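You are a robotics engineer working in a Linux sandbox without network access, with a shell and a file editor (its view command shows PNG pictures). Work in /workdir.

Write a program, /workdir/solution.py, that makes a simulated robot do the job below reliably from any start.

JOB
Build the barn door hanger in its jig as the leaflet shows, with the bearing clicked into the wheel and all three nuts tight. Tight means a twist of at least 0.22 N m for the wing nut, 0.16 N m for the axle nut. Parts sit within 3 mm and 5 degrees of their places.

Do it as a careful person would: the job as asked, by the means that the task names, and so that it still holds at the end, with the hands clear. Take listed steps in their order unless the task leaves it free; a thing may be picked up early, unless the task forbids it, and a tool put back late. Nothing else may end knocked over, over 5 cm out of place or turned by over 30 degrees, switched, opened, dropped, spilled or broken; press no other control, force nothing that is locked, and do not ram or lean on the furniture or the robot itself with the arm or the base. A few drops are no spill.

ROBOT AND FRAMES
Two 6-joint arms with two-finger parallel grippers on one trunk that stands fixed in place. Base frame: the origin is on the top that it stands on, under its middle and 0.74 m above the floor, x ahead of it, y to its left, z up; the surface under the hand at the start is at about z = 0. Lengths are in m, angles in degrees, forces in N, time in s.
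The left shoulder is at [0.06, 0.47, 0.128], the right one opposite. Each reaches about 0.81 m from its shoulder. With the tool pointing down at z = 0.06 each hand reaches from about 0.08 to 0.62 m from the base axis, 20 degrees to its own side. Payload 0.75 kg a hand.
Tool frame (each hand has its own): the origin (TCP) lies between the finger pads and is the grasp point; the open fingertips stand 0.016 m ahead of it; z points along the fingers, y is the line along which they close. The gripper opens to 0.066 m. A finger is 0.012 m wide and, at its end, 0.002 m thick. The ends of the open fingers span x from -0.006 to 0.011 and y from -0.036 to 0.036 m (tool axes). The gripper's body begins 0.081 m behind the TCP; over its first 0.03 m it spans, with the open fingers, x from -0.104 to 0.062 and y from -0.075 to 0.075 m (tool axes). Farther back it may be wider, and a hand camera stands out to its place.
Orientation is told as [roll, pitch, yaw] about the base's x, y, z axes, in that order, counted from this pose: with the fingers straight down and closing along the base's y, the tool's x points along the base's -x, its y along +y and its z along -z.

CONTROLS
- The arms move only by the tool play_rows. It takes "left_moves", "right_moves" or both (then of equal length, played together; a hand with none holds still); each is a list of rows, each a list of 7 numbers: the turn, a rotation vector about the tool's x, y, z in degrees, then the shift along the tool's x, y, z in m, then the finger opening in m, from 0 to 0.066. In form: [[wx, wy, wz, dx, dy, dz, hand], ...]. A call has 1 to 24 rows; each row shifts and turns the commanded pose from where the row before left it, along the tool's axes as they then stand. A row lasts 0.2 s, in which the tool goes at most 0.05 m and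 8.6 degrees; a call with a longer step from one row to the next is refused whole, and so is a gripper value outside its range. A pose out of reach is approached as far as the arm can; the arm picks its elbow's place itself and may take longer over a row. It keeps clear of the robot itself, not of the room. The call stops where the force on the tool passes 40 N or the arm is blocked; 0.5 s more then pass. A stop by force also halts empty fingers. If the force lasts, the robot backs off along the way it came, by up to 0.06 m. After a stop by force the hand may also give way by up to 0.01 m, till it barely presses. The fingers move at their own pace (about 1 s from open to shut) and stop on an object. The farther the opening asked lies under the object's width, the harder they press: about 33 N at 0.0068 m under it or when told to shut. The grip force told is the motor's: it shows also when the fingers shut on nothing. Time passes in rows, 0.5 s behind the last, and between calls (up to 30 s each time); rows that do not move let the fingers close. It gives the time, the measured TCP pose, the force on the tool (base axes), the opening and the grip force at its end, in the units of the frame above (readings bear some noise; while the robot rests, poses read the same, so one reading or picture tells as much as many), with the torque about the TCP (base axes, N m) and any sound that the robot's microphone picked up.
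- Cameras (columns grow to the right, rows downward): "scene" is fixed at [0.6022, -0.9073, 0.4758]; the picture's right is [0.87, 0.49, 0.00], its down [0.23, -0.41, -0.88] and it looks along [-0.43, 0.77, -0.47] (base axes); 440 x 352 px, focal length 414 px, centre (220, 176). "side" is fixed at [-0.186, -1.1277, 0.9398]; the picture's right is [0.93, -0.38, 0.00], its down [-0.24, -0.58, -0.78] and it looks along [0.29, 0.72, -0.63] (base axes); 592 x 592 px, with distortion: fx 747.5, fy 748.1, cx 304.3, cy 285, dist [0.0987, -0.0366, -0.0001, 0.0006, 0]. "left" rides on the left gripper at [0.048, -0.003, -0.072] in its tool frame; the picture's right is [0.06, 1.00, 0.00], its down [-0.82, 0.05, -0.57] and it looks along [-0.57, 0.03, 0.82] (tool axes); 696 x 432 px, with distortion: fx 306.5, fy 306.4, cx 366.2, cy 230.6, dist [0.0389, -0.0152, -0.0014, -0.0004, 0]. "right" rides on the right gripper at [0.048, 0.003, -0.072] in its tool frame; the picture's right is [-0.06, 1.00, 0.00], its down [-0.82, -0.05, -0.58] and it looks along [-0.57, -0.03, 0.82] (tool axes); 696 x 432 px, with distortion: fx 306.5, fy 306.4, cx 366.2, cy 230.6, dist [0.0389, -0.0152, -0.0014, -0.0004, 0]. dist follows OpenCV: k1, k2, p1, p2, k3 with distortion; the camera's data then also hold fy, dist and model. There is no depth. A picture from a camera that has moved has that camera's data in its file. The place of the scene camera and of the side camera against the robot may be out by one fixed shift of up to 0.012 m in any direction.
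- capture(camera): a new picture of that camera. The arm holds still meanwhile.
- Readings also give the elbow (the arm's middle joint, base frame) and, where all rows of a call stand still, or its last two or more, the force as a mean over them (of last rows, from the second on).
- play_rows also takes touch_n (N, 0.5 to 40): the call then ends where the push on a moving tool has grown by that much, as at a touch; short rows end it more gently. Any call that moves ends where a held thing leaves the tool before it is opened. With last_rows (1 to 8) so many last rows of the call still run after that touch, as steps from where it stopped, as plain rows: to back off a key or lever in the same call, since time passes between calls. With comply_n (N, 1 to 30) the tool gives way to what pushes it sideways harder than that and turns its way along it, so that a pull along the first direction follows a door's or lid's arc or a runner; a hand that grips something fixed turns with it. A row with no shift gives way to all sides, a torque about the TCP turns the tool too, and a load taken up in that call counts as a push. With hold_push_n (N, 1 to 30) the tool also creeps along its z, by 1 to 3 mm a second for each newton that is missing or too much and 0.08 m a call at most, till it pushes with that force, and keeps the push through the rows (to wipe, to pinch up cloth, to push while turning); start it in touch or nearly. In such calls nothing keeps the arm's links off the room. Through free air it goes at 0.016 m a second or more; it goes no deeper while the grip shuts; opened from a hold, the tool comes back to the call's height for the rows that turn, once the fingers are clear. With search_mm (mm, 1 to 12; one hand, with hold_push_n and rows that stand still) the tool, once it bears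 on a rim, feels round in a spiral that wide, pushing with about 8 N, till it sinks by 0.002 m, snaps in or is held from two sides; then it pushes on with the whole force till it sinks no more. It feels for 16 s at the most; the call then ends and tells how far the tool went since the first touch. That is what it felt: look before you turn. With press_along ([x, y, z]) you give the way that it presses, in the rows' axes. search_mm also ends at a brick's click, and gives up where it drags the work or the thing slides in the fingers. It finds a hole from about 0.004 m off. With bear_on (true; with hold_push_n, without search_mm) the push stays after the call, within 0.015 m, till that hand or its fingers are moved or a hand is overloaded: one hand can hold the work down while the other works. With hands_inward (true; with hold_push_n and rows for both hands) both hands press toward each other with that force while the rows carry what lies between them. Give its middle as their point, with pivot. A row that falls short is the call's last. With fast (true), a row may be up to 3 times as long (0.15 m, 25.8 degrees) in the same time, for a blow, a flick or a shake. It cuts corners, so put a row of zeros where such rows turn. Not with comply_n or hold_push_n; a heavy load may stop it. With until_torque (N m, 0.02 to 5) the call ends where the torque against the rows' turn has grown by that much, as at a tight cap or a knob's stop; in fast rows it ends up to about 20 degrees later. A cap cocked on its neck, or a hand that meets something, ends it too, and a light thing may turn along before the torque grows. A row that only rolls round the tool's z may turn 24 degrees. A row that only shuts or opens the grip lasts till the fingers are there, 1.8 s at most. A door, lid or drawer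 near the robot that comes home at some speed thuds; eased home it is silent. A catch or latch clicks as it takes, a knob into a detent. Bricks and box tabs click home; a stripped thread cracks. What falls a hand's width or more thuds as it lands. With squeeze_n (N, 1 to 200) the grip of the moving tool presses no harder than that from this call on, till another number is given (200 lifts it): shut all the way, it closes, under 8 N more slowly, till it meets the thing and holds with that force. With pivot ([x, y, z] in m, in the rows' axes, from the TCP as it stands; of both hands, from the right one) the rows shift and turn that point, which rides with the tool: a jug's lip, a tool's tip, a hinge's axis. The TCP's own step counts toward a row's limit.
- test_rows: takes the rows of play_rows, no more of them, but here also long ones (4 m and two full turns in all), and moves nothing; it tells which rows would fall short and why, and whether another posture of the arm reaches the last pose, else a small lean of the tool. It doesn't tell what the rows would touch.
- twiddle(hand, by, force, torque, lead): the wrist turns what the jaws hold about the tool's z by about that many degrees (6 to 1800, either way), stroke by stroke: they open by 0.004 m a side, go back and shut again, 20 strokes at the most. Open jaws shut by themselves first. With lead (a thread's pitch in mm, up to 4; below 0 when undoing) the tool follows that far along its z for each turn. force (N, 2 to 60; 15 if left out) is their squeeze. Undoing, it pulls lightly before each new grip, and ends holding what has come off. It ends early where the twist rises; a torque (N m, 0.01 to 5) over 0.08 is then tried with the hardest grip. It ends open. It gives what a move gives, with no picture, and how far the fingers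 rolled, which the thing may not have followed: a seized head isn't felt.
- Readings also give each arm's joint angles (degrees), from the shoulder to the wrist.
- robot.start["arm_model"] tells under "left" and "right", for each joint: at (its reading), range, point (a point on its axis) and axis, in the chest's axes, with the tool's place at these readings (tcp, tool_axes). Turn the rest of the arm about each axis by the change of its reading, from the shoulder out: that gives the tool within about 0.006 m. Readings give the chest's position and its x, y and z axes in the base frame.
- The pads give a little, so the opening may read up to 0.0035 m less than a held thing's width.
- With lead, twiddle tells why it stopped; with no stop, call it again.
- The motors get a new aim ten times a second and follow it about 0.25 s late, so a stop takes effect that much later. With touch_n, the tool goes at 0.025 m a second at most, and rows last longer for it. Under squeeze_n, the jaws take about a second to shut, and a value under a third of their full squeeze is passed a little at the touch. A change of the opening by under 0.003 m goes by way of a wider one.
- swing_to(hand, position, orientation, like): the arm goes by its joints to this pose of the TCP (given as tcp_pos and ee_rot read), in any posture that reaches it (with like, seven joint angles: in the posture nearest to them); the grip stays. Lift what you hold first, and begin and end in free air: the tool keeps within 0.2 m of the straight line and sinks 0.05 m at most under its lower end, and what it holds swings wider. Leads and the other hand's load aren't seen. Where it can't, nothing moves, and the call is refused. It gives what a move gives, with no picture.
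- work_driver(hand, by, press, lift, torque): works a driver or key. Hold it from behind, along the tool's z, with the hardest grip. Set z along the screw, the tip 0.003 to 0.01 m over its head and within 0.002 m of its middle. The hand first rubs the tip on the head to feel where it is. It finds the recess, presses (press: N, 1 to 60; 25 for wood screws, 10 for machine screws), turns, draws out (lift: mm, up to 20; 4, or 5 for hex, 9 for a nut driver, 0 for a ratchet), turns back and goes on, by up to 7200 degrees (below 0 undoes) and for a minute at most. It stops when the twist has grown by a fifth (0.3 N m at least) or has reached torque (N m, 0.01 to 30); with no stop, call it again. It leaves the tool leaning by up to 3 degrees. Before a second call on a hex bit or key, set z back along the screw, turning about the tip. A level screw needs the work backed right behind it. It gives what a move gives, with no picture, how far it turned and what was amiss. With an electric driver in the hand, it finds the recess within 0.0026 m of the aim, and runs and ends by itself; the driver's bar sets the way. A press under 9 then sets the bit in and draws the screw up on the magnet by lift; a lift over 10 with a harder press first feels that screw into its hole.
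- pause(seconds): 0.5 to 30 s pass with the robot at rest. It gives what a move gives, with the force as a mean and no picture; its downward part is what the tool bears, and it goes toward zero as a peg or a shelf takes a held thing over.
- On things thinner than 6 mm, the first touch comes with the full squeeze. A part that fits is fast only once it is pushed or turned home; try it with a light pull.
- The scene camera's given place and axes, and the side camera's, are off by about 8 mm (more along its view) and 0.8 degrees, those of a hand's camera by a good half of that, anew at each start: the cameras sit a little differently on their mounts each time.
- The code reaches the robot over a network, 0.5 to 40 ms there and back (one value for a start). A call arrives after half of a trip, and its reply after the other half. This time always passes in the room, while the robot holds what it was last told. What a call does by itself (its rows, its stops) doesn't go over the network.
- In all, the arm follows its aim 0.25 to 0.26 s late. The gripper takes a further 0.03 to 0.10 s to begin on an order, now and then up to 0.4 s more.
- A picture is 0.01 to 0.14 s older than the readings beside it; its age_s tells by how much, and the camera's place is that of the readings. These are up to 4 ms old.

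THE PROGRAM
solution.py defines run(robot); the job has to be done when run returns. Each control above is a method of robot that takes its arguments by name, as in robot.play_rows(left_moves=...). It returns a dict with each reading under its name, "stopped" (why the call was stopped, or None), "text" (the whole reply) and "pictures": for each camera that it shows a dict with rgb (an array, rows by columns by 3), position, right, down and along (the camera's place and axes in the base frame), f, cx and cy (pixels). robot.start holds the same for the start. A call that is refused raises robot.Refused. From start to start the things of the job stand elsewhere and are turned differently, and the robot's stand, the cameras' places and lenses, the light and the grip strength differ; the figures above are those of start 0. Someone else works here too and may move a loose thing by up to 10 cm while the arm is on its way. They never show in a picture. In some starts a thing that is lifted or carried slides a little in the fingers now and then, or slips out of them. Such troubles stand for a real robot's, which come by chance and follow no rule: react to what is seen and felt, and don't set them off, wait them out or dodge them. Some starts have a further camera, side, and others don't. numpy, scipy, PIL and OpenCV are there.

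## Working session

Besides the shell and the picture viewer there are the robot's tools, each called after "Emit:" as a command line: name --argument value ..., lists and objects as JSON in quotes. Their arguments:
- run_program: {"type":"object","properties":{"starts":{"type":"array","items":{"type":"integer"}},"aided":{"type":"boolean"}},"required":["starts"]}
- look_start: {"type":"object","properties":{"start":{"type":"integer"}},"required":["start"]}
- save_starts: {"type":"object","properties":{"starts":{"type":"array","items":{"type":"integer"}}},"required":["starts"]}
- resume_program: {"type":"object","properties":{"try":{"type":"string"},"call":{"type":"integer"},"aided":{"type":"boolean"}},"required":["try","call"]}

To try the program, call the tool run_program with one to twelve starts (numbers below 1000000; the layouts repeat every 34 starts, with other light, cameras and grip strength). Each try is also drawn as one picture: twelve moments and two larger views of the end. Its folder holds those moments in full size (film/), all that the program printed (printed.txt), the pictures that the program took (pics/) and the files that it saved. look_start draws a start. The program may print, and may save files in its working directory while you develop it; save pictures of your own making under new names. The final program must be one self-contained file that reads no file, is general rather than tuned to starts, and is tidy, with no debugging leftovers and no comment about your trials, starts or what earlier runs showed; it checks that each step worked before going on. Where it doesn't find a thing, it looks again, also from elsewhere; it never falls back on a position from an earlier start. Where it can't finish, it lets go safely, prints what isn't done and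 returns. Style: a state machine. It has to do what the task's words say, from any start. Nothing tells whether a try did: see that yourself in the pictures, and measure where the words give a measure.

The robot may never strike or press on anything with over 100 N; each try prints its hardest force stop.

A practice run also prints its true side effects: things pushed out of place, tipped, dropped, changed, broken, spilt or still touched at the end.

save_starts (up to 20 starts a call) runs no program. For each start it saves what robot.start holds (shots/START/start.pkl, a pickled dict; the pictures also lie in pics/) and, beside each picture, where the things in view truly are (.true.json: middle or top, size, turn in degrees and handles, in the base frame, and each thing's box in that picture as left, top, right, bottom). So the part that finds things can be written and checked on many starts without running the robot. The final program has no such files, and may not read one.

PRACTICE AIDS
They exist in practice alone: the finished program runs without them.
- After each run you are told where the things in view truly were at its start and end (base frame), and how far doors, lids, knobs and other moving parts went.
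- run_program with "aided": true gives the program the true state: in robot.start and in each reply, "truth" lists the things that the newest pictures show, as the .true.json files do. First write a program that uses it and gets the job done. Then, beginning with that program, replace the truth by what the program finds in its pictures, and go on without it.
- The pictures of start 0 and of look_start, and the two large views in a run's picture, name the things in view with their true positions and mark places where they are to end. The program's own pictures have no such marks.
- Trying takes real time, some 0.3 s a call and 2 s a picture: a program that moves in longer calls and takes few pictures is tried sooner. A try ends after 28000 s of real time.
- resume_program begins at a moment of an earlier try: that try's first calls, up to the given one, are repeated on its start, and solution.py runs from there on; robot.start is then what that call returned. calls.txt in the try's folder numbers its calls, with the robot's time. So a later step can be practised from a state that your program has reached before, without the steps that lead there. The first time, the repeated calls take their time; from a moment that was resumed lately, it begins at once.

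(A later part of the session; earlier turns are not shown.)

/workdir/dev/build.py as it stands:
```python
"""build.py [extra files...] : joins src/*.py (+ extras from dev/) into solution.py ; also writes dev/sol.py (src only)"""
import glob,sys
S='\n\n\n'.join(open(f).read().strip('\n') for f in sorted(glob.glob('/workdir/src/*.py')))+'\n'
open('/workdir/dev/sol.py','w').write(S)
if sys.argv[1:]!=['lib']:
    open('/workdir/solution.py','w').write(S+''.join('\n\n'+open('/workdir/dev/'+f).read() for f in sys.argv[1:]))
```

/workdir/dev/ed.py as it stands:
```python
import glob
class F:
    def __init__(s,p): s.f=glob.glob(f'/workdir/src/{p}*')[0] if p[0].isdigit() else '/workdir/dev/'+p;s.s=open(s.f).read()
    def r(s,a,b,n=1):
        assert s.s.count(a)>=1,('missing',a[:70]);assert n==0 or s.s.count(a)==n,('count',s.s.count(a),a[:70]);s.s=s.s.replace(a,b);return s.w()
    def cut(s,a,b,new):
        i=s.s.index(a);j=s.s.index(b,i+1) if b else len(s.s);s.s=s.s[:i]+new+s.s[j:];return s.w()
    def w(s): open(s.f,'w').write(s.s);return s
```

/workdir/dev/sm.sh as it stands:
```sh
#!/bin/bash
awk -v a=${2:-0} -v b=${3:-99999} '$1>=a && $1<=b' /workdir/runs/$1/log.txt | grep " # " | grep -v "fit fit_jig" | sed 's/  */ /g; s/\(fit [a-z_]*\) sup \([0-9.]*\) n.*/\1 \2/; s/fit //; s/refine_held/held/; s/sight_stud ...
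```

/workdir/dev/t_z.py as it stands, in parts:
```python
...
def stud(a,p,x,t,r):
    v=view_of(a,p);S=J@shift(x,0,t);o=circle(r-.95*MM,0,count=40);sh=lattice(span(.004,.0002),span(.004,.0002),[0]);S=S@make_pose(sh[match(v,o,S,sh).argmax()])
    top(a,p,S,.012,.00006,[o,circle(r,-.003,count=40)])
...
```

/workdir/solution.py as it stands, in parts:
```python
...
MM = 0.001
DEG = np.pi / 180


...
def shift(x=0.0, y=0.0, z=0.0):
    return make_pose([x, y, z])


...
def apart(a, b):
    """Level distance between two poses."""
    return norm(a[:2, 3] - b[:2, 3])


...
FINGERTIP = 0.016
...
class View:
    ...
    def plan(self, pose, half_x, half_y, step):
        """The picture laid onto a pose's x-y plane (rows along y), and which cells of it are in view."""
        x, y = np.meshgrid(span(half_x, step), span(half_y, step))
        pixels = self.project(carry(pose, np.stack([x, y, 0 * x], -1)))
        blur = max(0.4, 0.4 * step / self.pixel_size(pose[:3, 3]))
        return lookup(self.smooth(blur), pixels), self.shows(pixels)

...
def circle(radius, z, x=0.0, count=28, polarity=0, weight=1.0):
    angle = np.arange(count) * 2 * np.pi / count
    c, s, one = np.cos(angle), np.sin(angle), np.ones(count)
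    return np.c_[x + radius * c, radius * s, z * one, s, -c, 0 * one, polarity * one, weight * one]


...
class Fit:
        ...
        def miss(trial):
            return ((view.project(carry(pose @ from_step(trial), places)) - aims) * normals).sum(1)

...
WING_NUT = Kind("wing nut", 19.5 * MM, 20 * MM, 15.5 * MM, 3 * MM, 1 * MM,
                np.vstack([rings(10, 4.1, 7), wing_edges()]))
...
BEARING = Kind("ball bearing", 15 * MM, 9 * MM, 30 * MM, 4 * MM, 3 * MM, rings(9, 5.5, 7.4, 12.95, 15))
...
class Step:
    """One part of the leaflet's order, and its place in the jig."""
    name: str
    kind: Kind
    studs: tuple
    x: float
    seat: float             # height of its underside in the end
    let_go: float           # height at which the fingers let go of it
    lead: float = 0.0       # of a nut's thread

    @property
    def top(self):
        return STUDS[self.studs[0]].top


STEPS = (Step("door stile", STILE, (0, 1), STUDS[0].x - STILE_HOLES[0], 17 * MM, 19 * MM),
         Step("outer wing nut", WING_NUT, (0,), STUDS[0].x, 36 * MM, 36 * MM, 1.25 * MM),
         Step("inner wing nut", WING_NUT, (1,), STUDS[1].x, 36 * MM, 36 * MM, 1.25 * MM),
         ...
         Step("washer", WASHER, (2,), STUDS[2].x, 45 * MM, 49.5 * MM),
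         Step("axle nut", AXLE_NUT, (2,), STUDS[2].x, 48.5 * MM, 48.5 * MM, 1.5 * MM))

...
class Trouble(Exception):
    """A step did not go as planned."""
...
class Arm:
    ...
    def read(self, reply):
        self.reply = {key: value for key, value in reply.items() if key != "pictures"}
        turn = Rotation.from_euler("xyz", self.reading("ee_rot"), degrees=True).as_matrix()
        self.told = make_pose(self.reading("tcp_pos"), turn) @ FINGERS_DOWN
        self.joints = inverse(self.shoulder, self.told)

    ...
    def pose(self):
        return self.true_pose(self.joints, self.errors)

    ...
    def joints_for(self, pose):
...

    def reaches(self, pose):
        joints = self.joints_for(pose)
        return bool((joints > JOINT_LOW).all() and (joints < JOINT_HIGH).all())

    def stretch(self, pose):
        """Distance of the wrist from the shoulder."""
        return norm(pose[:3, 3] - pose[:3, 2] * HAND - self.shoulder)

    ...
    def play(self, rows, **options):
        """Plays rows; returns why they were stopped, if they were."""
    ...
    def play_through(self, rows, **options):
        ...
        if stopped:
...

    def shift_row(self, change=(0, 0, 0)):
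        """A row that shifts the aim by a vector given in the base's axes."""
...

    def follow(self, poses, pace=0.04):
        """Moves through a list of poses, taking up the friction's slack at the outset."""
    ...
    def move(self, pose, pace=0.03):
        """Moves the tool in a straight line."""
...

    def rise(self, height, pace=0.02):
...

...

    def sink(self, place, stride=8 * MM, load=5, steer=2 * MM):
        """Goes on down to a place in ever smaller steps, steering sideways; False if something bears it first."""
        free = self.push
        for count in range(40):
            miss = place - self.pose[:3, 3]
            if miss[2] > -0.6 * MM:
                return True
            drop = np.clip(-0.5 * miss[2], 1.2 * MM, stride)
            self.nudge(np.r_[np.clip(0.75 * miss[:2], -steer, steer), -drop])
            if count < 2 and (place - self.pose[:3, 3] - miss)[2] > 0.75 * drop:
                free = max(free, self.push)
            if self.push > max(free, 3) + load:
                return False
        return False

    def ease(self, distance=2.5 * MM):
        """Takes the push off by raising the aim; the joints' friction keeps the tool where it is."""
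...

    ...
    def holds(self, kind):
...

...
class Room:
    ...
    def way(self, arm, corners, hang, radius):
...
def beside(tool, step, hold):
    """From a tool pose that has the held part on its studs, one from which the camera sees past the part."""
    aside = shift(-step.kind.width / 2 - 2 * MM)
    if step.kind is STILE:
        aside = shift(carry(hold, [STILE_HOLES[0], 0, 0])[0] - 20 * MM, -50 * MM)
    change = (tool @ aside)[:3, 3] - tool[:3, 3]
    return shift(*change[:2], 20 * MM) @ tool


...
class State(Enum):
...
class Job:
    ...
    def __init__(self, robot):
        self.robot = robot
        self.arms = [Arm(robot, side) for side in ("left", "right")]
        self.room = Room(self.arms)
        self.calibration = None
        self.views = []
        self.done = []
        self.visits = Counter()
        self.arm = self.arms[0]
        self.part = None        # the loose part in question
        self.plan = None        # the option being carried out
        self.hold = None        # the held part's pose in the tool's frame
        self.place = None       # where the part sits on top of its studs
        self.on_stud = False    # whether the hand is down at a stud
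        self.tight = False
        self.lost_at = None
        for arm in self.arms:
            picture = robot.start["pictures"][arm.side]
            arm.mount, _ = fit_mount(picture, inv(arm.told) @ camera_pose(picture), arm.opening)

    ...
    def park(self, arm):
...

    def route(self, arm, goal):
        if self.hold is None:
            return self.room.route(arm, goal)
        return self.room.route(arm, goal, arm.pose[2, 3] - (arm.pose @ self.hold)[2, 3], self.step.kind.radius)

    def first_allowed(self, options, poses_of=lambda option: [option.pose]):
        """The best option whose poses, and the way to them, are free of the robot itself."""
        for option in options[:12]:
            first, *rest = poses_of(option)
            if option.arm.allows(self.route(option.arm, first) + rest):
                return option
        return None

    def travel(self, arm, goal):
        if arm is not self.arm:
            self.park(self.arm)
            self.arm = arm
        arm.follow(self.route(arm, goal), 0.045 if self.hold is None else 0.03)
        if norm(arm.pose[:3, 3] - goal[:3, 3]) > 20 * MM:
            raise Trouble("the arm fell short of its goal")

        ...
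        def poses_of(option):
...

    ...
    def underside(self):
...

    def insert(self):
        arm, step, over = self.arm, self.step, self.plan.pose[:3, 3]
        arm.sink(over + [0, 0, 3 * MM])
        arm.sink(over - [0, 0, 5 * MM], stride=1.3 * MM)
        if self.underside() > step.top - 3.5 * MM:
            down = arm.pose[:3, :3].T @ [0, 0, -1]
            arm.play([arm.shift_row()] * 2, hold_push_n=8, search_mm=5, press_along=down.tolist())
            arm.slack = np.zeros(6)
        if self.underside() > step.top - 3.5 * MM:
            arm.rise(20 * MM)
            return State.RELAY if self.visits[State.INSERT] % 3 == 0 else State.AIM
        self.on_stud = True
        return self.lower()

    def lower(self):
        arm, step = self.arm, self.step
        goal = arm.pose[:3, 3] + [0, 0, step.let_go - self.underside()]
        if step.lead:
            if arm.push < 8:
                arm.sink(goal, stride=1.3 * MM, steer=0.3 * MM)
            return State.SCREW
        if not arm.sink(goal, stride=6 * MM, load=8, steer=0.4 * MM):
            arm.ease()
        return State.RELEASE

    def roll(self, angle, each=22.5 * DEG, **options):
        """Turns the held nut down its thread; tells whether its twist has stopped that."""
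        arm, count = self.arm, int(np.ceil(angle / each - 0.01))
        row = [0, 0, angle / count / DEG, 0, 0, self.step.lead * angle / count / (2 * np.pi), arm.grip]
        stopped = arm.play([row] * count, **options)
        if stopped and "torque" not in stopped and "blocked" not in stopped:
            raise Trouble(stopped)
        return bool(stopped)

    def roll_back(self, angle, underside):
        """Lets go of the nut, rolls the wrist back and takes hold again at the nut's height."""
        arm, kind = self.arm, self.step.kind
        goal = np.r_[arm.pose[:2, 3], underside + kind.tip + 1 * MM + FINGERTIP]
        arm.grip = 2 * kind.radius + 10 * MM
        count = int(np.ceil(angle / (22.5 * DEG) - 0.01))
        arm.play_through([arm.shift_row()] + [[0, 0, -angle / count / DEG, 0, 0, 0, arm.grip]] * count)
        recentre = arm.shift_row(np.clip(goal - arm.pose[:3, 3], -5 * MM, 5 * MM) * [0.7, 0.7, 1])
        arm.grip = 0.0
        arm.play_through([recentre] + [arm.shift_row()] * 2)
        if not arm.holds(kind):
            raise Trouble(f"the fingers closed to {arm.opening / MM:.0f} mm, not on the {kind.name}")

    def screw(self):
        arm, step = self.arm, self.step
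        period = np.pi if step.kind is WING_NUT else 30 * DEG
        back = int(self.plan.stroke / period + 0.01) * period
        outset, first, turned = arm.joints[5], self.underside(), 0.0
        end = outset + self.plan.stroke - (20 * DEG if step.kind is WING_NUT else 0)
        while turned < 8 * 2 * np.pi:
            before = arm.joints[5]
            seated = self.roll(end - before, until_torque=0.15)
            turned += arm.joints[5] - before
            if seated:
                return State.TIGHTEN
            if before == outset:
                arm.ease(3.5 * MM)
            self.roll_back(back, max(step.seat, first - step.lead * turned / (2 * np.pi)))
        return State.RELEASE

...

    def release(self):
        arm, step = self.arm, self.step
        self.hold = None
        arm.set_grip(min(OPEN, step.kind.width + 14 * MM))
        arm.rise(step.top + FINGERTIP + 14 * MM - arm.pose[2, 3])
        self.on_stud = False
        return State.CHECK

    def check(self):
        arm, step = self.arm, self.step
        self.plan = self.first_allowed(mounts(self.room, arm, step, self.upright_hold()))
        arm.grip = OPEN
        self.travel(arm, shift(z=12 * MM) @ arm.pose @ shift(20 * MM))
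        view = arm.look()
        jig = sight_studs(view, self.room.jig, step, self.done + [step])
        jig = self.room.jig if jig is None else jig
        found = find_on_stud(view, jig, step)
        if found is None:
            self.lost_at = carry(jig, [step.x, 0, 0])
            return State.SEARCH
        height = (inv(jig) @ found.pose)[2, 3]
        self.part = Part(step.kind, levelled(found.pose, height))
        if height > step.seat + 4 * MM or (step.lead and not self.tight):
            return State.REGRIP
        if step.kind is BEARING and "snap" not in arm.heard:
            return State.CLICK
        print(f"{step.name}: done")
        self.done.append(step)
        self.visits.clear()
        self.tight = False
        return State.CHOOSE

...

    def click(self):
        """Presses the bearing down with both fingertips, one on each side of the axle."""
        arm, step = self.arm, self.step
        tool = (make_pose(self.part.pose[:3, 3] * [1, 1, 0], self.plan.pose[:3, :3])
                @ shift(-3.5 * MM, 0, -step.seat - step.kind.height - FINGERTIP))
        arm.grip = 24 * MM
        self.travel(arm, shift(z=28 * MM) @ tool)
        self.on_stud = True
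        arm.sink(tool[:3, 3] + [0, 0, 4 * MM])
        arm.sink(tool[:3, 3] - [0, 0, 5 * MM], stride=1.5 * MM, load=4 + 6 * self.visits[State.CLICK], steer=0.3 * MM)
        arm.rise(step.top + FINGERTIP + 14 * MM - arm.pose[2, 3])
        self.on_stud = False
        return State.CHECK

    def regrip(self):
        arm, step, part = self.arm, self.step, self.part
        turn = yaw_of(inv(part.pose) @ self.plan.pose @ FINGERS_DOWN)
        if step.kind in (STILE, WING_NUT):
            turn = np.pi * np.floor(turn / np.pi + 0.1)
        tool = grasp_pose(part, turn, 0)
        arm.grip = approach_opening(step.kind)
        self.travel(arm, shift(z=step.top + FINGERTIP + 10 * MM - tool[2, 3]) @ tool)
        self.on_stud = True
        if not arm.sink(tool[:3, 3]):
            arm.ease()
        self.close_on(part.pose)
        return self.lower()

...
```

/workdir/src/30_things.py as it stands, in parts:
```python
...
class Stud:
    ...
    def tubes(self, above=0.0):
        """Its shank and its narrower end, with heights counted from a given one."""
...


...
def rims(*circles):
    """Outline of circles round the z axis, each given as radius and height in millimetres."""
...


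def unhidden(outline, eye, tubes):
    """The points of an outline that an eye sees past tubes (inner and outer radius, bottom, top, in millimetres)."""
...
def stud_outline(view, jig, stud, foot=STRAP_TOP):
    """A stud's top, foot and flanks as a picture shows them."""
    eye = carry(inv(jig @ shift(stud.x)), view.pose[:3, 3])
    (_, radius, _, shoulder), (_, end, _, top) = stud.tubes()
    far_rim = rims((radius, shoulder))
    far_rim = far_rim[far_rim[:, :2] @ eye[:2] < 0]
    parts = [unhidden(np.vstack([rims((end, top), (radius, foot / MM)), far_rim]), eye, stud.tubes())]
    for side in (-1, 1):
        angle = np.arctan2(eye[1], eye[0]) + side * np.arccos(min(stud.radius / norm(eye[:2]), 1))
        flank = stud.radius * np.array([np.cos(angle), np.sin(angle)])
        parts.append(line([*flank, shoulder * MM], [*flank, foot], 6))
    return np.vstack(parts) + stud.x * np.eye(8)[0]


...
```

```bash
cd /workdir/dev && cat > e3.py <<'EOF'
from ed import F
j=F('70')
j.r('''    def route(self, arm, goal):
''','''    def use(self, arm):
        """Gets the other arm out of this one's way."""
        if arm is not self.arm:
            self.park(self.arm)
            self.arm = arm

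    def route(self, arm, goal):
''')
j.r('''            first, *rest = poses_of(option)
''','''            self.use(option.arm)
            first, *rest = poses_of(option)
''')
j.r('''        if arm is not self.arm:
            self.park(self.arm)
            self.arm = arm
        arm.follow(self.route(arm, goal), 0.045''','''        self.use(arm)
        arm.follow(self.route(arm, goal), 0.045''')
j.cut('''    def insert(self):''','''    def lower(self):''','''    def insert(self):
        arm, step = self.arm, self.step
        arm.sink(self.plan.pose[:3, 3] - [0, 0, 5 * MM], gently=8 * MM)
        if self.underside() > step.top - 3.5 * MM:
            down = arm.pose[:3, :3].T @ [0, 0, -1]
            arm.play([arm.shift_row()] * 2, hold_push_n=8, search_mm=4, press_along=down.tolist())
            arm.slack = np.zeros(6)
        if self.underside() > step.top - 3.5 * MM or apart(arm.pose @ self.hold, self.place) > 6 * MM:
            arm.rise(step.top + 20 * MM - self.underside())
            return State.RELAY if self.visits[State.INSERT] % 3 == 0 else State.AIM
        self.on_stud = True
        return self.lower()

''')
j.cut('''    def roll_back(self''','''    def release(self):''','''    def rolled(self):
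        """How far the wrist has come from the outset of its stroke."""
        return self.arm.joints[5] - self.arm.joints_for(self.plan.pose)[5]

    def roll_back(self, underside, most=np.inf):
        """Lets go of the nut, rolls the wrist back and takes hold again at the nut's height."""
        arm, kind = self.arm, self.step.kind
        period = np.pi if kind is WING_NUT else 30 * DEG
        angle = min(most, int((self.rolled() + 5 * DEG) / period) * period)
        goal = np.r_[arm.pose[:2, 3], underside + kind.tip + 1 * MM + FINGERTIP]
        arm.grip = 2 * kind.radius + 10 * MM
        count = max(1, int(np.ceil(angle / (22.5 * DEG) - 0.01)))
        arm.play_through([arm.shift_row()] + [[0, 0, -angle / count / DEG, 0, 0, 0, arm.grip]] * count)
        recentre = arm.shift_row(np.clip(goal - arm.pose[:3, 3], -5 * MM, 5 * MM) * [0.7, 0.7, 1])
        arm.grip = 0.0
        arm.play_through([recentre] + [arm.shift_row()] * 2)
        if not arm.holds(kind):
            raise Trouble(f"the fingers closed to {arm.opening / MM:.0f} mm, not on the {kind.name}")

    def screw(self):
        """Runs the nut down, stroke by stroke, till its twist rises on the seat."""
        arm, step = self.arm, self.step
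        end = self.plan.stroke - (20 * DEG if step.kind is WING_NUT else 0)
        outset, first, before = arm.pose, self.underside(), self.turns
        for _ in range(int(10 * TURN / min(end, np.pi))):
            if self.roll(max(end - self.rolled(), 10 * DEG), until_torque=0.15) and self.turns > FEWEST_TURNS:
                return State.TIGHTEN
            if apart(arm.pose, outset) > 7 * MM or self.turns > before + 8:
                break
            if self.turns < before + 1.1 * end / TURN:
                arm.ease(3.5 * MM)
            self.roll_back(max(step.seat, first - step.lead * (self.turns - before)))
        raise Trouble(f"the {step.name} does not run down")

    def tighten(self):
        step, stroke = self.step, self.plan.stroke
        for _ in range(3):
            if self.rolled() > stroke - 45 * DEG:
                self.roll_back(step.seat, np.pi)
            self.tight = self.roll(np.clip(stroke - self.rolled(), 10 * DEG, 60 * DEG), 3 * DEG, until_torque=step.twist)
            if self.tight:
                break
        return State.RELEASE

''')
j.r('''        stopped = arm.play([row] * count, **options)
''','''        before = arm.joints[5]
        stopped = arm.play([row] * count, **options)
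        self.turns += (arm.joints[5] - before) / TURN
''')
j.r('''        self.tight = False
        self.lost_at = None''','''        self.turns, self.tight = 0.0, False
        self.lost_at = None''')
j.r('''        self.visits.clear()
        self.tight = False
''','''        self.visits.clear()
''')
j.r('''        self.on_stud = True
        return self.lower()

    def lower''','''        self.on_stud, self.turns, self.tight = True, 0.0, False
        return self.lower()

    def lower''')
j.r('''        if height > step.seat + 4 * MM or (step.lead and not self.tight):
            return State.REGRIP
        if step.kind is BEARING and "snap" not in arm.heard:
            return State.CLICK
''','''        high = height > step.seat + 4 * MM
        if step.kind is BEARING and "snap" not in arm.heard:
            stuck = height > step.seat + 9 * MM or (high and self.visits[State.CLICK] > self.visits[State.REGRIP])
            return State.REGRIP if stuck else State.CLICK
        if not self.tight if step.lead else high:
            return State.REGRIP
''')
j.r('''        self.travel(arm, shift(z=28 * MM) @ tool)
        self.on_stud = True
        arm.sink(tool[:3, 3] + [0, 0, 4 * MM])
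        arm.sink(tool[:3, 3] - [0, 0, 5 * MM], stride=1.5 * MM, load=4 + 6 * self.visits[State.CLICK], steer=0.3 * MM)
''','''        self.come_over_stud(tool)
        arm.sink(tool[:3, 3] + [0, 0, 9 * MM])
        arm.sink(tool[:3, 3] - [0, 0, 5 * MM], stride=1.5 * MM, load=4 + 6 * self.visits[State.CLICK], steer=0.3 * MM)
''')
j.r('''        self.travel(arm, shift(z=step.top + FINGERTIP + 10 * MM - tool[2, 3]) @ tool)
        self.on_stud = True
''','''        self.come_over_stud(tool)
''')
j.r('''    def click(self):''','''    def come_over_stud(self, tool):
        over = shift(z=self.step.top + FINGERTIP + 8 * MM - tool[2, 3]) @ tool
        self.travel(self.arm, shift(z=8 * MM) @ over)
        self.arm.move(over)
        self.on_stud = True

    def click(self):''')
a=F('50')
a.r('def sink(self, place, stride=8 * MM, load=5, steer=2 * MM):','def sink(self, place, stride=8 * MM, gently=0.0, load=5, steer=2 * MM):')
a.r('drop = np.clip(-0.5 * miss[2], 1.2 * MM, stride)','drop = np.clip(-0.5 * (miss[2] + gently), 1.2 * MM, stride)')
a.cut('    def reaches(self','    def stretch(self','')
t=F('30')
t.r('''    lead: float = 0.0       # of a nut's thread
''','''    lead: float = 0.0       # of a nut's thread
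    twist: float = 0.0      # N m with which a nut is tightened
''')
t.r('1.25 * MM)','1.25 * MM, 0.5)',2).r('48.5 * MM, 1.5 * MM))','48.5 * MM, 1.5 * MM, 0.22))\nFEWEST_TURNS = 4.5          # a nut that stops sooner cannot be on its seat')
t.r('''    parts = [unhidden(np.vstack([rims((end, top), (radius, foot / MM)), far_rim]), eye, stud.tubes())]''','''    circles = np.vstack([rims((end, top)), circle(stud.radius, foot, weight=0.3), far_rim])
    parts = [unhidden(circles, eye, stud.tubes())]''')
F('00').r('DEG = np.pi / 180','DEG = np.pi / 180\nTURN = 2 * np.pi')
r=F('60')
r.r('shift(-step.kind.width / 2 - 2 * MM)','shift(-step.kind.width / 2 - 7 * MM)').r('20 * MM, -50 * MM)','20 * MM, -60 * MM)')
EOF
python3 e3.py && cd .. && python3 dev/build.py h.py g.py aid.py && python3 -c "import ast;ast.parse(open('solution.py').read())"
```

```text
(no output)
```

Emit:
run_program --starts '[1,2,7,8,10,11,13,17,19,23,31,34]' --aided true

```text
start 1: the program ran to its end; ended at 654 s after 516 calls; force stops 0; side effects: none; picture: runs/022_start1/film.png
truly, at the start (base frame, m): door stile middle [0.488, 0.126, 0.01], turned 177.0 degrees; spacer middle [0.378, -0.049, 0.005], turned -143.0 degrees; roller wheel middle [0.164, -0.28, 0.008], turned 81.0 degrees; washer middle [0.245, -0.375, 0.015], turned -90.0 degrees; wing nut middle [0.13, 0.055, 0.01], turned -2.0 degrees; wing nut middle [0.248, 0.274, 0.01], turned -151.0 degrees; ball bearing middle [0.526, -0.044, 0.005], turned -179.0 degrees; axle nut middle [0.238, -0.286, 0.007], turned -156.0 degrees; hanger strap middle [0.245, -0.049, 0.039], turned -90.0 degrees; leaflet middle [0.595, -0.416, 0.133], turned -99.0 degrees
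truly, at the end (base frame, m): door stile middle [0.246, 0.035, 0.026], turned -90.0 degrees; spacer middle [0.245, -0.156, 0.022], turned -131.0 degrees; roller wheel middle [0.245, -0.156, 0.035], turned 74.0 degrees; washer middle [0.245, -0.156, 0.047], turned -29.0 degrees; wing nut middle [0.245, -0.025, 0.046], turned 151.0 degrees; wing nut middle [0.245, 0.055, 0.046], turned -172.0 degrees; ball bearing middle [0.245, -0.156, 0.041], turned -167.0 degrees; axle nut middle [0.244, -0.156, 0.056], turned 16.0 degrees; leaflet middle [0.595, -0.416, 0.133], turned -99.0 degrees
door stile: done
outer wing nut: done
inner wing nut: done
approach: the arm fell short of its goal
spacer: done
roller wheel: done
ball bearing: done
washer: done
axle nut: done
the hanger is built

start 2: the program ran to its end; ended at 658 s after 514 calls; force stops 0; side effects: none; picture: runs/022_start2/film.png
truly, at the start (base frame, m): door stile middle [0.482, 0.044, 0.01], turned -85.0 degrees; spacer middle [0.481, -0.106, 0.005], turned 26.0 degrees; roller wheel middle [0.345, -0.131, 0.008], turned 27.0 degrees; washer middle [0.245, -0.425, 0.015], turned -90.0 degrees; wing nut middle [0.328, -0.045, 0.01], turned 163.0 degrees; wing nut middle [0.12, 0.129, 0.01], turned -47.0 degrees; ball bearing middle [0.384, -0.436, 0.005], turned -43.0 degrees; axle nut middle [0.354, -0.348, 0.007], turned 92.0 degrees; hanger strap middle [0.245, -0.099, 0.039], turned -90.0 degrees; leaflet middle [0.588, -0.463, 0.133], turned -100.0 degrees
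truly, at the end (base frame, m): door stile middle [0.244, -0.015, 0.026], turned -90.0 degrees; spacer middle [0.245, -0.206, 0.022], turned 42.0 degrees; roller wheel middle [0.244, -0.206, 0.035], turned 44.0 degrees; washer middle [0.245, -0.206, 0.047], turned -33.0 degrees; wing nut middle [0.245, -0.075, 0.046], turned 142.0 degrees; wing nut middle [0.245, 0.005, 0.046], turned 8.0 degrees; ball bearing middle [0.244, -0.206, 0.041], turned 12.0 degrees; axle nut middle [0.244, -0.206, 0.056], turned -78.0 degrees; leaflet middle [0.588, -0.463, 0.133], turned -100.0 degrees
door stile: done
outer wing nut: done
inner wing nut: done
spacer: done
roller wheel: done
ball bearing: done
washer: done
axle nut: done
the hanger is built

start 7: the program ran to its end; ended at 244 s after 289 calls; force stops 0; side effects: none; picture: runs/022_start7/film.png
truly, at the start (base frame, m): door stile middle [0.109, 0.133, 0.01], turned -80.0 degrees; spacer middle [0.221, -0.409, 0.005], turned -62.0 degrees; roller wheel middle [0.389, -0.26, 0.008], turned -119.0 degrees; washer middle [0.369, -0.446, 0.015], turned -47.0 degrees; wing nut middle [0.245, -0.195, 0.01], turned -56.0 degrees; wing nut middle [-0.021, -0.205, 0.01], turned 128.0 degrees; ball bearing middle [0.456, -0.32, 0.005], turned -133.0 degrees; axle nut middle [0.305, -0.346, 0.007], turned 155.0 degrees; hanger strap middle [0.137, -0.215, 0.039], turned -45.0 degrees; leaflet middle [0.574, -0.182, 0.133], turned -54.0 degrees
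truly, at the end (base frame, m): door stile middle [0.015, -0.18, 0.018], turned -45.0 degrees; spacer middle [0.221, -0.409, 0.005], turned -62.0 degrees; roller wheel middle [0.389, -0.26, 0.008], turned -119.0 degrees; washer middle [0.369, -0.446, 0.015], turned -47.0 degrees; wing nut middle [0.245, -0.195, 0.01], turned -56.0 degrees; wing nut middle [-0.021, -0.205, 0.01], turned 128.0 degrees; ball bearing middle [0.456, -0.32, 0.005], turned -133.0 degrees; axle nut middle [0.305, -0.346, 0.007], turned 155.0 degrees
aim: the arm fell short of its goal
aim: the arm fell short of its goal
aim: stopped in row 3 (right hand): the held thing left the tool; the commanded pose is now the measured one
giving up at the door stile: too many tries to approach
not done: door stile, outer wing nut, inner wing nut, spacer, roller wheel, ball bearing, washer, axle nut

start 8: the program ran to its end; ended at 615 s after 573 calls; force stops 0; side effects: none; picture: runs/022_start8/film.png
truly, at the start (base frame, m): door stile middle [0.421, 0.004, 0.01], turned -46.0 degrees; spacer middle [0.104, -0.362, 0.005], turned -157.0 degrees; roller wheel middle [0.343, -0.173, 0.008], turned -49.0 degrees; washer middle [0.245, -0.425, 0.015], turned -90.0 degrees; wing nut middle [0.353, 0.255, 0.01], turned -164.0 degrees; wing nut middle [0.191, 0.304, 0.01], turned 58.0 degrees; ball bearing middle [0.198, -0.329, 0.005], turned 95.0 degrees; axle nut middle [0.317, -0.4, 0.007], turned 119.0 degrees; hanger strap middle [0.245, -0.099, 0.039], turned -90.0 degrees; leaflet middle [0.555, -0.402, 0.133], turned -104.0 degrees
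truly, at the end (base frame, m): door stile middle [0.245, -0.015, 0.026], turned -91.0 degrees; spacer middle [0.104, -0.362, 0.005], turned -157.0 degrees; roller wheel middle [0.343, -0.173, 0.008], turned -49.0 degrees; washer middle [0.245, -0.425, 0.015], turned -90.0 degrees; wing nut middle [0.245, 0.005, 0.046], turned -174.0 degrees; wing nut middle [0.245, -0.075, 0.046], turned -124.0 degrees; ball bearing middle [0.198, -0.329, 0.005], turned 95.0 degrees; axle nut middle [0.317, -0.4, 0.007], turned 119.0 degrees; leaflet middle [0.555, -0.402, 0.133], turned -104.0 degrees
door stile: done
outer wing nut: done
inner wing nut: done
giving up at the spacer: too many tries to survey
not done: spacer, roller wheel, ball bearing, washer, axle nut

start 10: the program ran to its end; ended at 761 s after 706 calls; force stops 0; side effects: none; picture: runs/022_start10/film.png
truly, at the start (base frame, m): door stile middle [0.331, 0.2, 0.01], turned 13.0 degrees; spacer middle [0.213, -0.065, 0.005], turned -137.0 degrees; roller wheel middle [0.245, -0.145, 0.008], turned -110.0 degrees; washer middle [0.145, -0.375, 0.015], turned -90.0 degrees; wing nut middle [0.273, -0.01, 0.01], turned -1.0 degrees; wing nut middle [0.109, 0.209, 0.01], turned -163.0 degrees; ball bearing middle [0.325, -0.165, 0.005], turned -82.0 degrees; axle nut middle [0.224, -0.28, 0.007], turned 27.0 degrees; leaflet middle [0.495, -0.403, 0.133], turned -100.0 degrees; hanger strap middle [0.145, -0.049, 0.039], turned -90.0 degrees
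truly, at the end (base frame, m): door stile middle [0.145, 0.035, 0.026], turned -91.0 degrees; roller wheel middle [0.144, -0.156, 0.035], turned -76.0 degrees; washer middle [0.145, -0.375, 0.015], turned -90.0 degrees; wing nut middle [0.145, 0.055, 0.046], turned 156.0 degrees; wing nut middle [0.145, -0.025, 0.046], turned -5.0 degrees; ball bearing middle [0.144, -0.156, 0.041], turned -61.0 degrees; axle nut middle [0.224, -0.28, 0.007], turned 27.0 degrees; leaflet middle [0.495, -0.403, 0.133], turned -100.0 degrees
door stile: done
approach: the arm fell short of its goal
outer wing nut: done
inner wing nut: done
spacer: done
roller wheel: done
ball bearing: done
giving up at the washer: too many tries to survey
not done: washer, axle nut

start 11: the program ran to its end; ended at 644 s after 531 calls; force stops 0; side effects: none; picture: runs/022_start11/film.png
truly, at the start (base frame, m): door stile middle [0.46, -0.009, 0.01], turned -175.0 degrees; spacer middle [0.472, -0.111, 0.005], turned 7.0 degrees; roller wheel middle [0.359, -0.252, 0.008], turned 36.0 degrees; washer middle [0.246, -0.375, 0.015], turned -95.0 degrees; wing nut middle [0.09, 0.041, 0.01], turned -22.0 degrees; wing nut middle [0.188, 0.187, 0.01], turned 109.0 degrees; ball bearing middle [0.38, -0.169, 0.005], turned -166.0 degrees; axle nut middle [0.142, -0.297, 0.007], turned 35.0 degrees; hanger strap middle [0.245, -0.049, 0.039], turned -90.0 degrees; leaflet middle [0.582, -0.401, 0.133], turned -101.0 degrees
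truly, at the end (base frame, m): door stile middle [0.245, 0.035, 0.026], turned -91.0 degrees; spacer middle [0.245, -0.156, 0.022], turned 26.0 degrees; roller wheel middle [0.245, -0.156, 0.035], turned 59.0 degrees; washer middle [0.244, -0.156, 0.047], turned -38.0 degrees; wing nut middle [0.245, -0.025, 0.046], turned 3.0 degrees; wing nut middle [0.245, 0.055, 0.046], turned -172.0 degrees; ball bearing middle [0.245, -0.156, 0.041], turned -152.0 degrees; axle nut middle [0.245, -0.156, 0.056], turned 178.0 degrees; leaflet middle [0.582, -0.401, 0.133], turned -101.0 degrees
door stile: done
outer wing nut: done
inner wing nut: done
spacer: done
roller wheel: done
ball bearing: done
washer: done
axle nut: done
the hanger is built

start 13: the program ran to its end; ended at 704 s after 561 calls; force stops 0; side effects: none; picture: runs/022_start13/film.png
truly, at the start (base frame, m): door stile middle [0.069, -0.224, 0.01], turned 87.0 degrees; spacer middle [0.061, 0.241, 0.005], turned -30.0 degrees; roller wheel middle [0.31, -0.34, 0.008], turned 89.0 degrees; washer middle [-0.014, 0.163, 0.015], turned 135.0 degrees; wing nut middle [0.5, -0.187, 0.01], turned -109.0 degrees; wing nut middle [0.421, 0.001, 0.01], turned -44.0 degrees; ball bearing middle [0.079, 0.118, 0.005], turned 166.0 degrees; axle nut middle [0.141, 0.166, 0.007], turned 29.0 degrees
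truly, at the end (base frame, m): door stile middle [0.275, -0.127, 0.026], turned 135.0 degrees; spacer middle [0.141, 0.008, 0.022], turned -18.0 degrees; roller wheel middle [0.14, 0.007, 0.035], turned 138.0 degrees; washer middle [0.14, 0.008, 0.047], turned -169.0 degrees; wing nut middle [0.289, -0.142, 0.046], turned -51.0 degrees; wing nut middle [0.233, -0.085, 0.046], turned -41.0 degrees; ball bearing middle [0.14, 0.007, 0.041], turned 161.0 degrees; axle nut middle [0.14, 0.008, 0.056], turned 177.0 degrees
door stile: done
outer wing nut: done
inner wing nut: done
spacer: done
roller wheel: done
ball bearing: done
washer: done
axle nut: done
the hanger is built

start 17: the program ran to its end; ended at 757 s after 583 calls; force stops 0; side effects: none; picture: runs/022_start17/film.png
truly, at the start (base frame, m): door stile middle [0.139, 0.145, 0.01], turned 164.0 degrees; spacer middle [0.477, -0.409, 0.005], turned 156.0 degrees; roller wheel middle [0.282, -0.151, 0.008], turned -46.0 degrees; washer middle [0.37, -0.444, 0.015], turned -49.0 degrees; wing nut middle [0.14, -0.102, 0.01], turned 44.0 degrees; wing nut middle [-0.026, 0.125, 0.01], turned 101.0 degrees; ball bearing middle [0.233, -0.544, 0.005], turned 0.0 degrees; axle nut middle [0.451, -0.301, 0.007], turned -34.0 degrees; hanger strap middle [0.137, -0.215, 0.039], turned -45.0 degrees; leaflet middle [0.621, -0.229, 0.133], turned -57.0 degrees
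truly, at the end (base frame, m): door stile middle [0.077, -0.155, 0.026], turned -45.0 degrees; spacer middle [0.213, -0.291, 0.022], turned -162.0 degrees; roller wheel middle [0.212, -0.291, 0.035], turned -56.0 degrees; washer middle [0.212, -0.291, 0.047], turned -45.0 degrees; wing nut middle [0.064, -0.141, 0.046], turned 164.0 degrees; wing nut middle [0.121, -0.198, 0.046], turned 152.0 degrees; ball bearing middle [0.212, -0.291, 0.041], turned 81.0 degrees; axle nut middle [0.213, -0.291, 0.056], turned -174.0 degrees
door stile: done
outer wing nut: done
approach: the arm fell short of its goal
inner wing nut: done
spacer: done
roller wheel: done
ball bearing: done
washer: done
axle nut: done
the hanger is built

start 19: the program ran to its end; ended at 709 s after 544 calls; force stops 0; side effects: none; picture: runs/022_start19/film.png
truly, at the start (base frame, m): door stile middle [0.286, 0.02, 0.01], turned 107.0 degrees; spacer middle [0.307, -0.496, 0.005], turned 165.0 degrees; roller wheel middle [0.438, -0.313, 0.008], turned -176.0 degrees; washer middle [0.368, -0.445, 0.015], turned -45.0 degrees; wing nut middle [0.281, -0.214, 0.01], turned 48.0 degrees; wing nut middle [-0.073, -0.039, 0.01], turned 49.0 degrees; ball bearing middle [0.234, -0.384, 0.005], turned 142.0 degrees; axle nut middle [0.453, -0.544, 0.007], turned 101.0 degrees; hanger strap middle [0.137, -0.215, 0.039], turned -45.0 degrees; leaflet middle [0.595, -0.176, 0.133], turned -55.0 degrees
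truly, at the end (base frame, m): door stile middle [0.079, -0.157, 0.026], turned -45.0 degrees; spacer middle [0.213, -0.291, 0.022], turned -144.0 degrees; roller wheel middle [0.213, -0.292, 0.035], turned -129.0 degrees; washer middle [0.212, -0.291, 0.047], turned -41.0 degrees; wing nut middle [0.064, -0.142, 0.046], turned 164.0 degrees; wing nut middle [0.121, -0.198, 0.046], turned -29.0 degrees; ball bearing middle [0.213, -0.292, 0.041], turned 109.0 degrees; axle nut middle [0.213, -0.291, 0.056], turned -52.0 degrees
door stile: done
outer wing nut: done
inner wing nut: done
spacer: done
roller wheel: done
ball bearing: done
washer: done
axle nut: done
the hanger is built

start 23: the program ran to its end; ended at 673 s after 554 calls; force stops 0; side effects: none; picture: runs/022_start23/film.png
truly, at the start (base frame, m): door stile middle [0.389, 0.03, 0.01], turned -10.0 degrees; spacer middle [0.255, -0.284, 0.005], turned 26.0 degrees; roller wheel middle [0.298, -0.186, 0.008], turned -94.0 degrees; washer middle [0.189, -0.427, 0.015], turned -91.0 degrees; wing nut middle [0.412, 0.176, 0.01], turned -48.0 degrees; wing nut middle [0.253, 0.205, 0.01], turned 129.0 degrees; ball bearing middle [0.28, -0.438, 0.005], turned -120.0 degrees; axle nut middle [0.19, -0.332, 0.007], turned -157.0 degrees; leaflet middle [0.499, -0.429, 0.133], turned -90.0 degrees; hanger strap middle [0.195, -0.099, 0.039], turned -90.0 degrees
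truly, at the end (base frame, m): door stile middle [0.196, -0.015, 0.026], turned -91.0 degrees; spacer middle [0.195, -0.207, 0.022], turned 18.0 degrees; roller wheel middle [0.194, -0.207, 0.035], turned -71.0 degrees; wing nut middle [0.195, -0.076, 0.046], turned 48.0 degrees; wing nut middle [0.195, 0.004, 0.046], turned -179.0 degrees; ball bearing middle [0.194, -0.207, 0.041], turned -45.0 degrees; axle nut middle [0.194, -0.207, 0.056], turned -3.0 degrees; leaflet middle [0.499, -0.429, 0.133], turned -90.0 degrees
door stile: done
outer wing nut: done
approach: the arm fell short of its goal
inner wing nut: done
spacer: done
roller wheel: done
ball bearing: done
washer: done
axle nut: done
the hanger is built

start 31: the program ran to its end; ended at 384 s after 377 calls; force stops 0; side effects: none; picture: runs/022_start31/film.png
truly, at the start (base frame, m): door stile middle [0.355, 0.122, 0.01], turned 21.0 degrees; spacer middle [0.29, -0.23, 0.005], turned 128.0 degrees; roller wheel middle [0.293, -0.137, 0.008], turned 125.0 degrees; washer middle [0.195, -0.425, 0.015], turned -90.0 degrees; wing nut middle [0.195, 0.227, 0.01], turned -89.0 degrees; wing nut middle [0.175, 0.086, 0.01], turned -77.0 degrees; ball bearing middle [0.124, -0.274, 0.005], turned -172.0 degrees; axle nut middle [0.283, -0.518, 0.007], turned 35.0 degrees; hanger strap middle [0.195, -0.099, 0.039], turned -90.0 degrees; leaflet middle [0.514, -0.418, 0.133], turned -94.0 degrees
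truly, at the end (base frame, m): door stile middle [0.195, -0.014, 0.028], turned -90.0 degrees; spacer middle [0.29, -0.23, 0.005], turned 128.0 degrees; roller wheel middle [0.293, -0.137, 0.008], turned 125.0 degrees; washer middle [0.195, -0.425, 0.015], turned -90.0 degrees; wing nut middle [0.195, 0.005, 0.048], turned 2.0 degrees; wing nut middle [0.176, 0.085, 0.01], turned -77.0 degrees; ball bearing middle [0.124, -0.274, 0.005], turned -172.0 degrees; axle nut middle [0.283, -0.518, 0.007], turned 35.0 degrees; leaflet middle [0.514, -0.418, 0.133], turned -94.0 degrees
door stile: done
outer wing nut: done
giving up at the inner wing nut: too many tries to approach
not done: inner wing nut, spacer, roller wheel, ball bearing, washer, axle nut

start 34: the program ran to its end; ended at 665 s after 532 calls; force stops 0; side effects: none; picture: runs/022_start34/film.png
truly, at the start (base frame, m): door stile middle [0.427, 0.069, 0.01], turned 115.0 degrees; spacer middle [0.222, -0.354, 0.005], turned -58.0 degrees; roller wheel middle [0.051, -0.293, 0.008], turned -180.0 degrees; washer middle [0.195, -0.425, 0.015], turned -90.0 degrees; wing nut middle [0.184, 0.324, 0.01], turned 31.0 degrees; wing nut middle [0.139, 0.135, 0.01], turned -94.0 degrees; ball bearing middle [0.291, -0.438, 0.005], turned -31.0 degrees; axle nut middle [0.115, -0.185, 0.007], turned -89.0 degrees; hanger strap middle [0.195, -0.099, 0.039], turned -90.0 degrees; leaflet middle [0.52, -0.419, 0.133], turned -96.0 degrees
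truly, at the end (base frame, m): door stile middle [0.196, -0.014, 0.026], turned -91.0 degrees; spacer middle [0.195, -0.206, 0.022], turned -28.0 degrees; roller wheel middle [0.195, -0.205, 0.035], turned 152.0 degrees; washer middle [0.195, -0.206, 0.047], turned -29.0 degrees; wing nut middle [0.195, -0.075, 0.046], turned 50.0 degrees; wing nut middle [0.195, 0.005, 0.046], turned 5.0 degrees; ball bearing middle [0.195, -0.205, 0.041], turned 16.0 degrees; axle nut middle [0.195, -0.206, 0.056], turned 100.0 degrees; leaflet middle [0.52, -0.419, 0.133], turned -96.0 degrees
door stile: done
outer wing nut: done
inner wing nut: done
spacer: done
roller wheel: done
ball bearing: done
washer: done
axle nut: done
the hanger is built
```

```bash
cd /workdir; dev/sm.sh 022_start7 0 200 | cut -c1-300; echo ---8; dev/sm.sh 022_start8 280 400 | cut -c1-400; echo ---10; dev/sm.sh 022_start10 430 520| cut -c1-300; echo ---31; dev/sm.sh 022_start31 0 260 | cut -c1-300
```

```text
0 SURVEY 
56 CALIBRATE cal [0.52 1.06 0.56 0.99 0.89 0.74 0.34 0.55 0.84] [-0.24 0.22 0.11 0.59 -3.66 1.77 -0.18 0. -2.18] [-1.02 -0.01 -0.18 1.14 -2.97 -1.79 0.26 -0.1; gauge [10.29 8.36 0. 0. 0. 0.07];
94 TAKE_STOCK parts ball bearing[ 469. -321. 0.]1.00 roller wheel[ 402. -261. 0.]1.00 axle nut[ 318. -347. 0.]1.00 spacer[ 234. -410. 0.]1.00 washer[ 382. -447;
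96 CHOOSE plan right cost 1.11 [ 84.14 604.94 20.8 -15.94 2.75 -9.62];
99 APPROACH refine 0.61;
103 GRASP held 0.40; hold [ 4.6 -0.22 21.2 ] under 33.2 yaw -0.3;
114 AIM EXC Trouble('the arm fell short of its goal');
116 RECOVER 
118 AIM EXC Trouble('the arm fell short of its goal');
120 RECOVER 
122 AIM held 0.10; ss 0.68; ss 0.85; EXC Trouble('stopped in row 3 (right hand): the held thing left the tool; the commanded pose is now the measured one');
127 RECOVER 
130 SEARCH parts ball bearing[ 469. -321. 0.]1.00 roller wheel[ 402. -261. 0.]1.00 axle nut[ 318. -347. 0.]1.00 spacer[ 234. -410. 0.]1.00 washer[ 382. -44;
136 CHOOSE plan right cost 10.54 [ 96.65 292.56 20. -38.42 0. 0. ];
137 APPROACH refine 0.22;
140 SEARCH parts ball bearing[ 469. -321. 0.]1.00 roller wheel[ 402. -261. 0.]1.00 axle nut[ 318. -347. 0.]1.00 spacer[ 234. -410. 0.]1.00 washer[ 382. -44;
146 CHOOSE plan right cost 10.54 [ 96.65 292.56 20. -38.42 0. 0. ];
147 APPROACH refine 0.27;
150 SEARCH parts ball bearing[ 469. -321. 0.]1.00 roller wheel[ 402. -261. 0.]1.00 axle nut[ 318. -347. 0.]1.00 spacer[ 234. -410. 0.]1.00 washer[ 382. -44;
156 CHOOSE plan right cost 10.54 [ 96.65 292.56 20. -38.42 0. 0. ];
157 APPROACH refine 0.24;
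160 SEARCH parts ball bearing[ 469. -321. 0.]1.00 roller wheel[ 402. -261. 0.]1.00 axle nut[ 318. -347. 0.]1.00 spacer[ 234. -410. 0.]1.00 washer[ 382. -44;
166 CHOOSE plan right cost 10.54 [ 96.65 292.56 20. -38.42 0. 0. ];
167 APPROACH refine 0.23;
170 SEARCH parts ball bearing[ 469. -321. 0.]1.00 roller wheel[ 402. -261. 0.]1.00 axle nut[ 318. -347. 0.]1.00 spacer[ 234. -410. 0.]1.00 washer[ 382. -44;
176 CHOOSE plan right cost 10.54 [ 96.65 292.56 20. -38.42 0. 0. ];
177 APPROACH refine 0.25;
180 SEARCH parts ball bearing[ 469. -321. 0.]1.00 roller wheel[ 402. -261. 0.]1.00 axle nut[ 318. -347. 0.]1.00 spacer[ 234. -410. 0.]1.00 washer[ 382. -44;
186 CHOOSE plan right cost 10.54 [ 96.65 292.56 20. -38.42 0. 0. ];
187 APPROACH refine 0.32;
190 SEARCH parts ball bearing[ 469. -321. 0.]1.00 roller wheel[ 402. -261. 0.]1.00 axle nut[ 318. -347. 0.]1.00 spacer[ 234. -410. 0.]1.00 washer[ 382. -44;
196 CHOOSE plan right cost 10.54 [ 96.65 292.56 20. -38.42 0. 0. ];
197 APPROACH refine 0.28;
200 SEARCH 

---8

301 TIGHTEN 
302 RELEASE 
304 CHECK ss 0.85; ss 0.48; find_on_stud 0.59; height 37.3;
308 CHOOSE plan left cost 0.96 [-70.85 573.13 70. -99.93 0. 0. ] stroke 220;
316 SURVEY 
373 TAKE_STOCK parts ball bearing[ 203. -327. 0.]1.00 roller wheel[ 346. -169. 0.]1.00 axle nut[ 323. -396. 0.]1.00 spacer[ 110. -361. 0.]1.00 washer[ 251. -42;
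375 CHOOSE plan left cost 0.96 [-70.85 573.13 70. -99.93 0. 0. ] stroke 220;
381 SURVEY 

---10

439 CHECK ss 0.76; ss 0.75; find_on_stud 0.64; height 35.4;
443 CHOOSE plan right cost 0.00 [ 74.41 327.18 85. -0.13 0. 0. ];
450 SURVEY 
506 TAKE_STOCK parts washer[ 145. -376. 13.]1.00 axle nut[ 225. -282. 0.]1.00;
508 CHOOSE plan right cost 0.00 [ 74.41 327.18 85. -0.13 0. 0. ];
514 SURVEY 

---31

0 SURVEY 
57 CALIBRATE cal [1.3 1.42 1.34 1.71 0.92 1.84 0.71 0.78 0.76 1.07 1.25] [ 0.58 0.07 0.23 1.03 2.49 -4.85 -0.04 -0.09 -1.94] [-0.61 -1.26 0.45 3.91 -1.85 0.75; gauge [-2.62 1.5 0. 0. 0. 0.79];
92 TAKE_STOCK parts ball bearing[ 128. -272. 0.]1.00 roller wheel[ 295. -133. 0.]1.00 axle nut[ 290. -514. 0.]1.00 spacer[ 293. -226. 0.]1.00 washer[ 201. -422;
94 CHOOSE plan left cost 0.12 [-49.11 452.52 20. -70.9 0. 0. ];
95 APPROACH refine 0.79;
100 GRASP held 0.36; hold [ 6.1 -0.05 19.23] under 38.2 yaw -179.5;
111 AIM held 0.35; ss 0.61; ss 0.79; plan left cost 0.03 [-74.41 506.64 70.32 14.39 -1.89 -0.28]; hold [ 6.03 0.01 19.25] under 58.9 yaw -179.6;
117 INSERT under 19.4 off [ -1.74 3.15 -31.64];
133 RELEASE 
135 CHECK ss 0.57; ss 0.78; find_on_stud 0.46; height 17.2;
139 CHOOSE plan left cost 0.20 [-61.32 275.17 19. 26.89 0. 0. ];
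141 APPROACH refine 0.66;
144 GRASP held 0.71; hold [ 0.91 -0.01 16.98] under 36.5 yaw 179.5;
153 AIM held 0.75; ss 0.70; ss 0.72; plan left cost 0.16 [ -73.71 480.12 67.98 -109.96 -0.58 -0.13] stroke 220; hold [ 0.86 -0.05 16.99] under 62.2 yaw 179.4;
159 INSERT under 44.5 off [ 0.1 -1.04 -6.47];
170 SCREW 
208 TIGHTEN 
209 RELEASE 
211 CHECK ss 0.76; ss 0.45; find_on_stud 0.45; height 37.1;
215 CHOOSE plan left cost 1.98 [-73.38 399.32 19. 2.83 0. 0. ];
216 APPROACH refine 0.19;
219 SEARCH parts ball bearing[ 128. -272. 0.]1.00 roller wheel[ 295. -133. 0.]1.00 axle nut[ 290. -514. 0.]1.00 spacer[ 293. -226. 0.]1.00 washer[ 201. -42;
225 CHOOSE plan left cost 2.23 [-73.28 400.56 19. 2.93 0. 0. ];
226 APPROACH refine 0.26;
229 SEARCH parts ball bearing[ 128. -272. 0.]1.00 roller wheel[ 295. -133. 0.]1.00 axle nut[ 290. -514. 0.]1.00 spacer[ 293. -226. 0.]1.00 washer[ 201. -42;
235 CHOOSE plan left cost 2.23 [-73.28 400.56 19. 2.93 0. 0. ];
236 APPROACH refine 0.31;
239 SEARCH parts ball bearing[ 128. -272. 0.]1.00 roller wheel[ 295. -133. 0.]1.00 axle nut[ 290. -514. 0.]1.00 spacer[ 293. -226. 0.]1.00 washer[ 201. -42;
245 CHOOSE plan left cost 2.23 [-73.28 400.56 19. 2.93 0. 0. ];
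246 APPROACH refine 0.22;
249 SEARCH parts ball bearing[ 128. -272. 0.]1.00 roller wheel[ 295. -133. 0.]1.00 axle nut[ 290. -514. 0.]1.00 spacer[ 293. -226. 0.]1.00 washer[ 201. -42;
255 CHOOSE plan left cost 2.23 [-73.28 400.56 19. 2.93 0. 0. ];
256 APPROACH refine 0.17;
259 SEARCH 
```

```bash
cd /workdir && for s in 1 7 10 17 23; do grep -B4 "fell short" runs/022_start$s/log.txt | cut -c1-190; echo; done
```

```text
290 allows<first_allowed<choose test_rows every row is in reach
290 # plan right cost 0.00 [ 53.16 526.91  19.     1.34   0.     0.  ] stroke 0
290 # STATE APPROACH spacer cpu 9
291 409s r travel<approach 18 | 373.6 -43.2 80.0 | -0.9 -3.0 53.7 |F -8 -11 -2 |T 0.21 |g 66.0 0  
291 # EXC Trouble('the arm fell short of its goal')

114 # TRUE door stile [0.112, 0.126, 0.043] [0.032, 0.053] yaw -80 tilt 0
114 # STATE AIM door stile cpu 6
115 allows<first_allowed<aim test_rows every row is in reach
116 134s r travel<aim 14 | 117.3 -97.0 104.5 | 0.0 -9.4 131.2 |F 7 11 1 |T -0.94 |g 54.6 33  
116 # EXC Trouble('the arm fell short of its goal')
--
118 135s r move<rise<recover 1 | 117.2 -98.6 118.4 | 0.7 -9.2 131.4 |F 6 3 -8 |T -0.78 |g 54.6 33  
118 # STATE AIM door stile cpu 6
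119 allows<first_allowed<aim test_rows every row is in reach
120 136s r travel<aim 3 | 117.6 -98.8 106.2 | 0.4 -8.3 132.6 |F 11 1 4 |T -1.21 |g 54.8 33  
120 # EXC Trouble('the arm fell short of its goal')

135 allows<first_allowed<choose test_rows every row is in reach
135 # plan left cost 0.24 [-65.73 529.77  19.   -64.08   0.     0.  ] stroke 0
135 # STATE APPROACH outer wing nut cpu 7
136 156s l travel<approach 24 | 279.5 -1.8 80.6 | -0.4 1.7 -1.4 |F -1 2 2 |T -0.14 |g 66.1 0  
136 # EXC Trouble('the arm fell short of its goal')

278 # plan right cost 0.15 [119.98 540.85  19.     0.03   0.     0.  ] stroke 0
278 # STATE APPROACH inner wing nut cpu 10
279 373s r travel<approach 24 | 68.6 -198.5 118.6 | 2.0 -0.7 96.5 |F 1 1 4 |T 0.13 |g 65.7 0  
280 376s r travel<approach 16 | -196.4 -4.8 41.1 | 2.1 0.9 117.2 |F 8 -14 -1 |T -0.10 |g 65.7 0  
280 # EXC Trouble('the arm fell short of its goal')

219 allows<first_allowed<choose test_rows every row is in reach
219 # plan left cost 0.45 [-40.13 461.53  19.     7.94   0.     0.  ] stroke 0
219 # STATE APPROACH inner wing nut cpu 7
220 277s l travel<approach 10 | 416.6 173.8 79.2 | -0.7 -2.2 -48.7 |F 2 -2 2 |T 0.07 |g 65.6 0  
220 # EXC Trouble('the arm fell short of its goal')
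```

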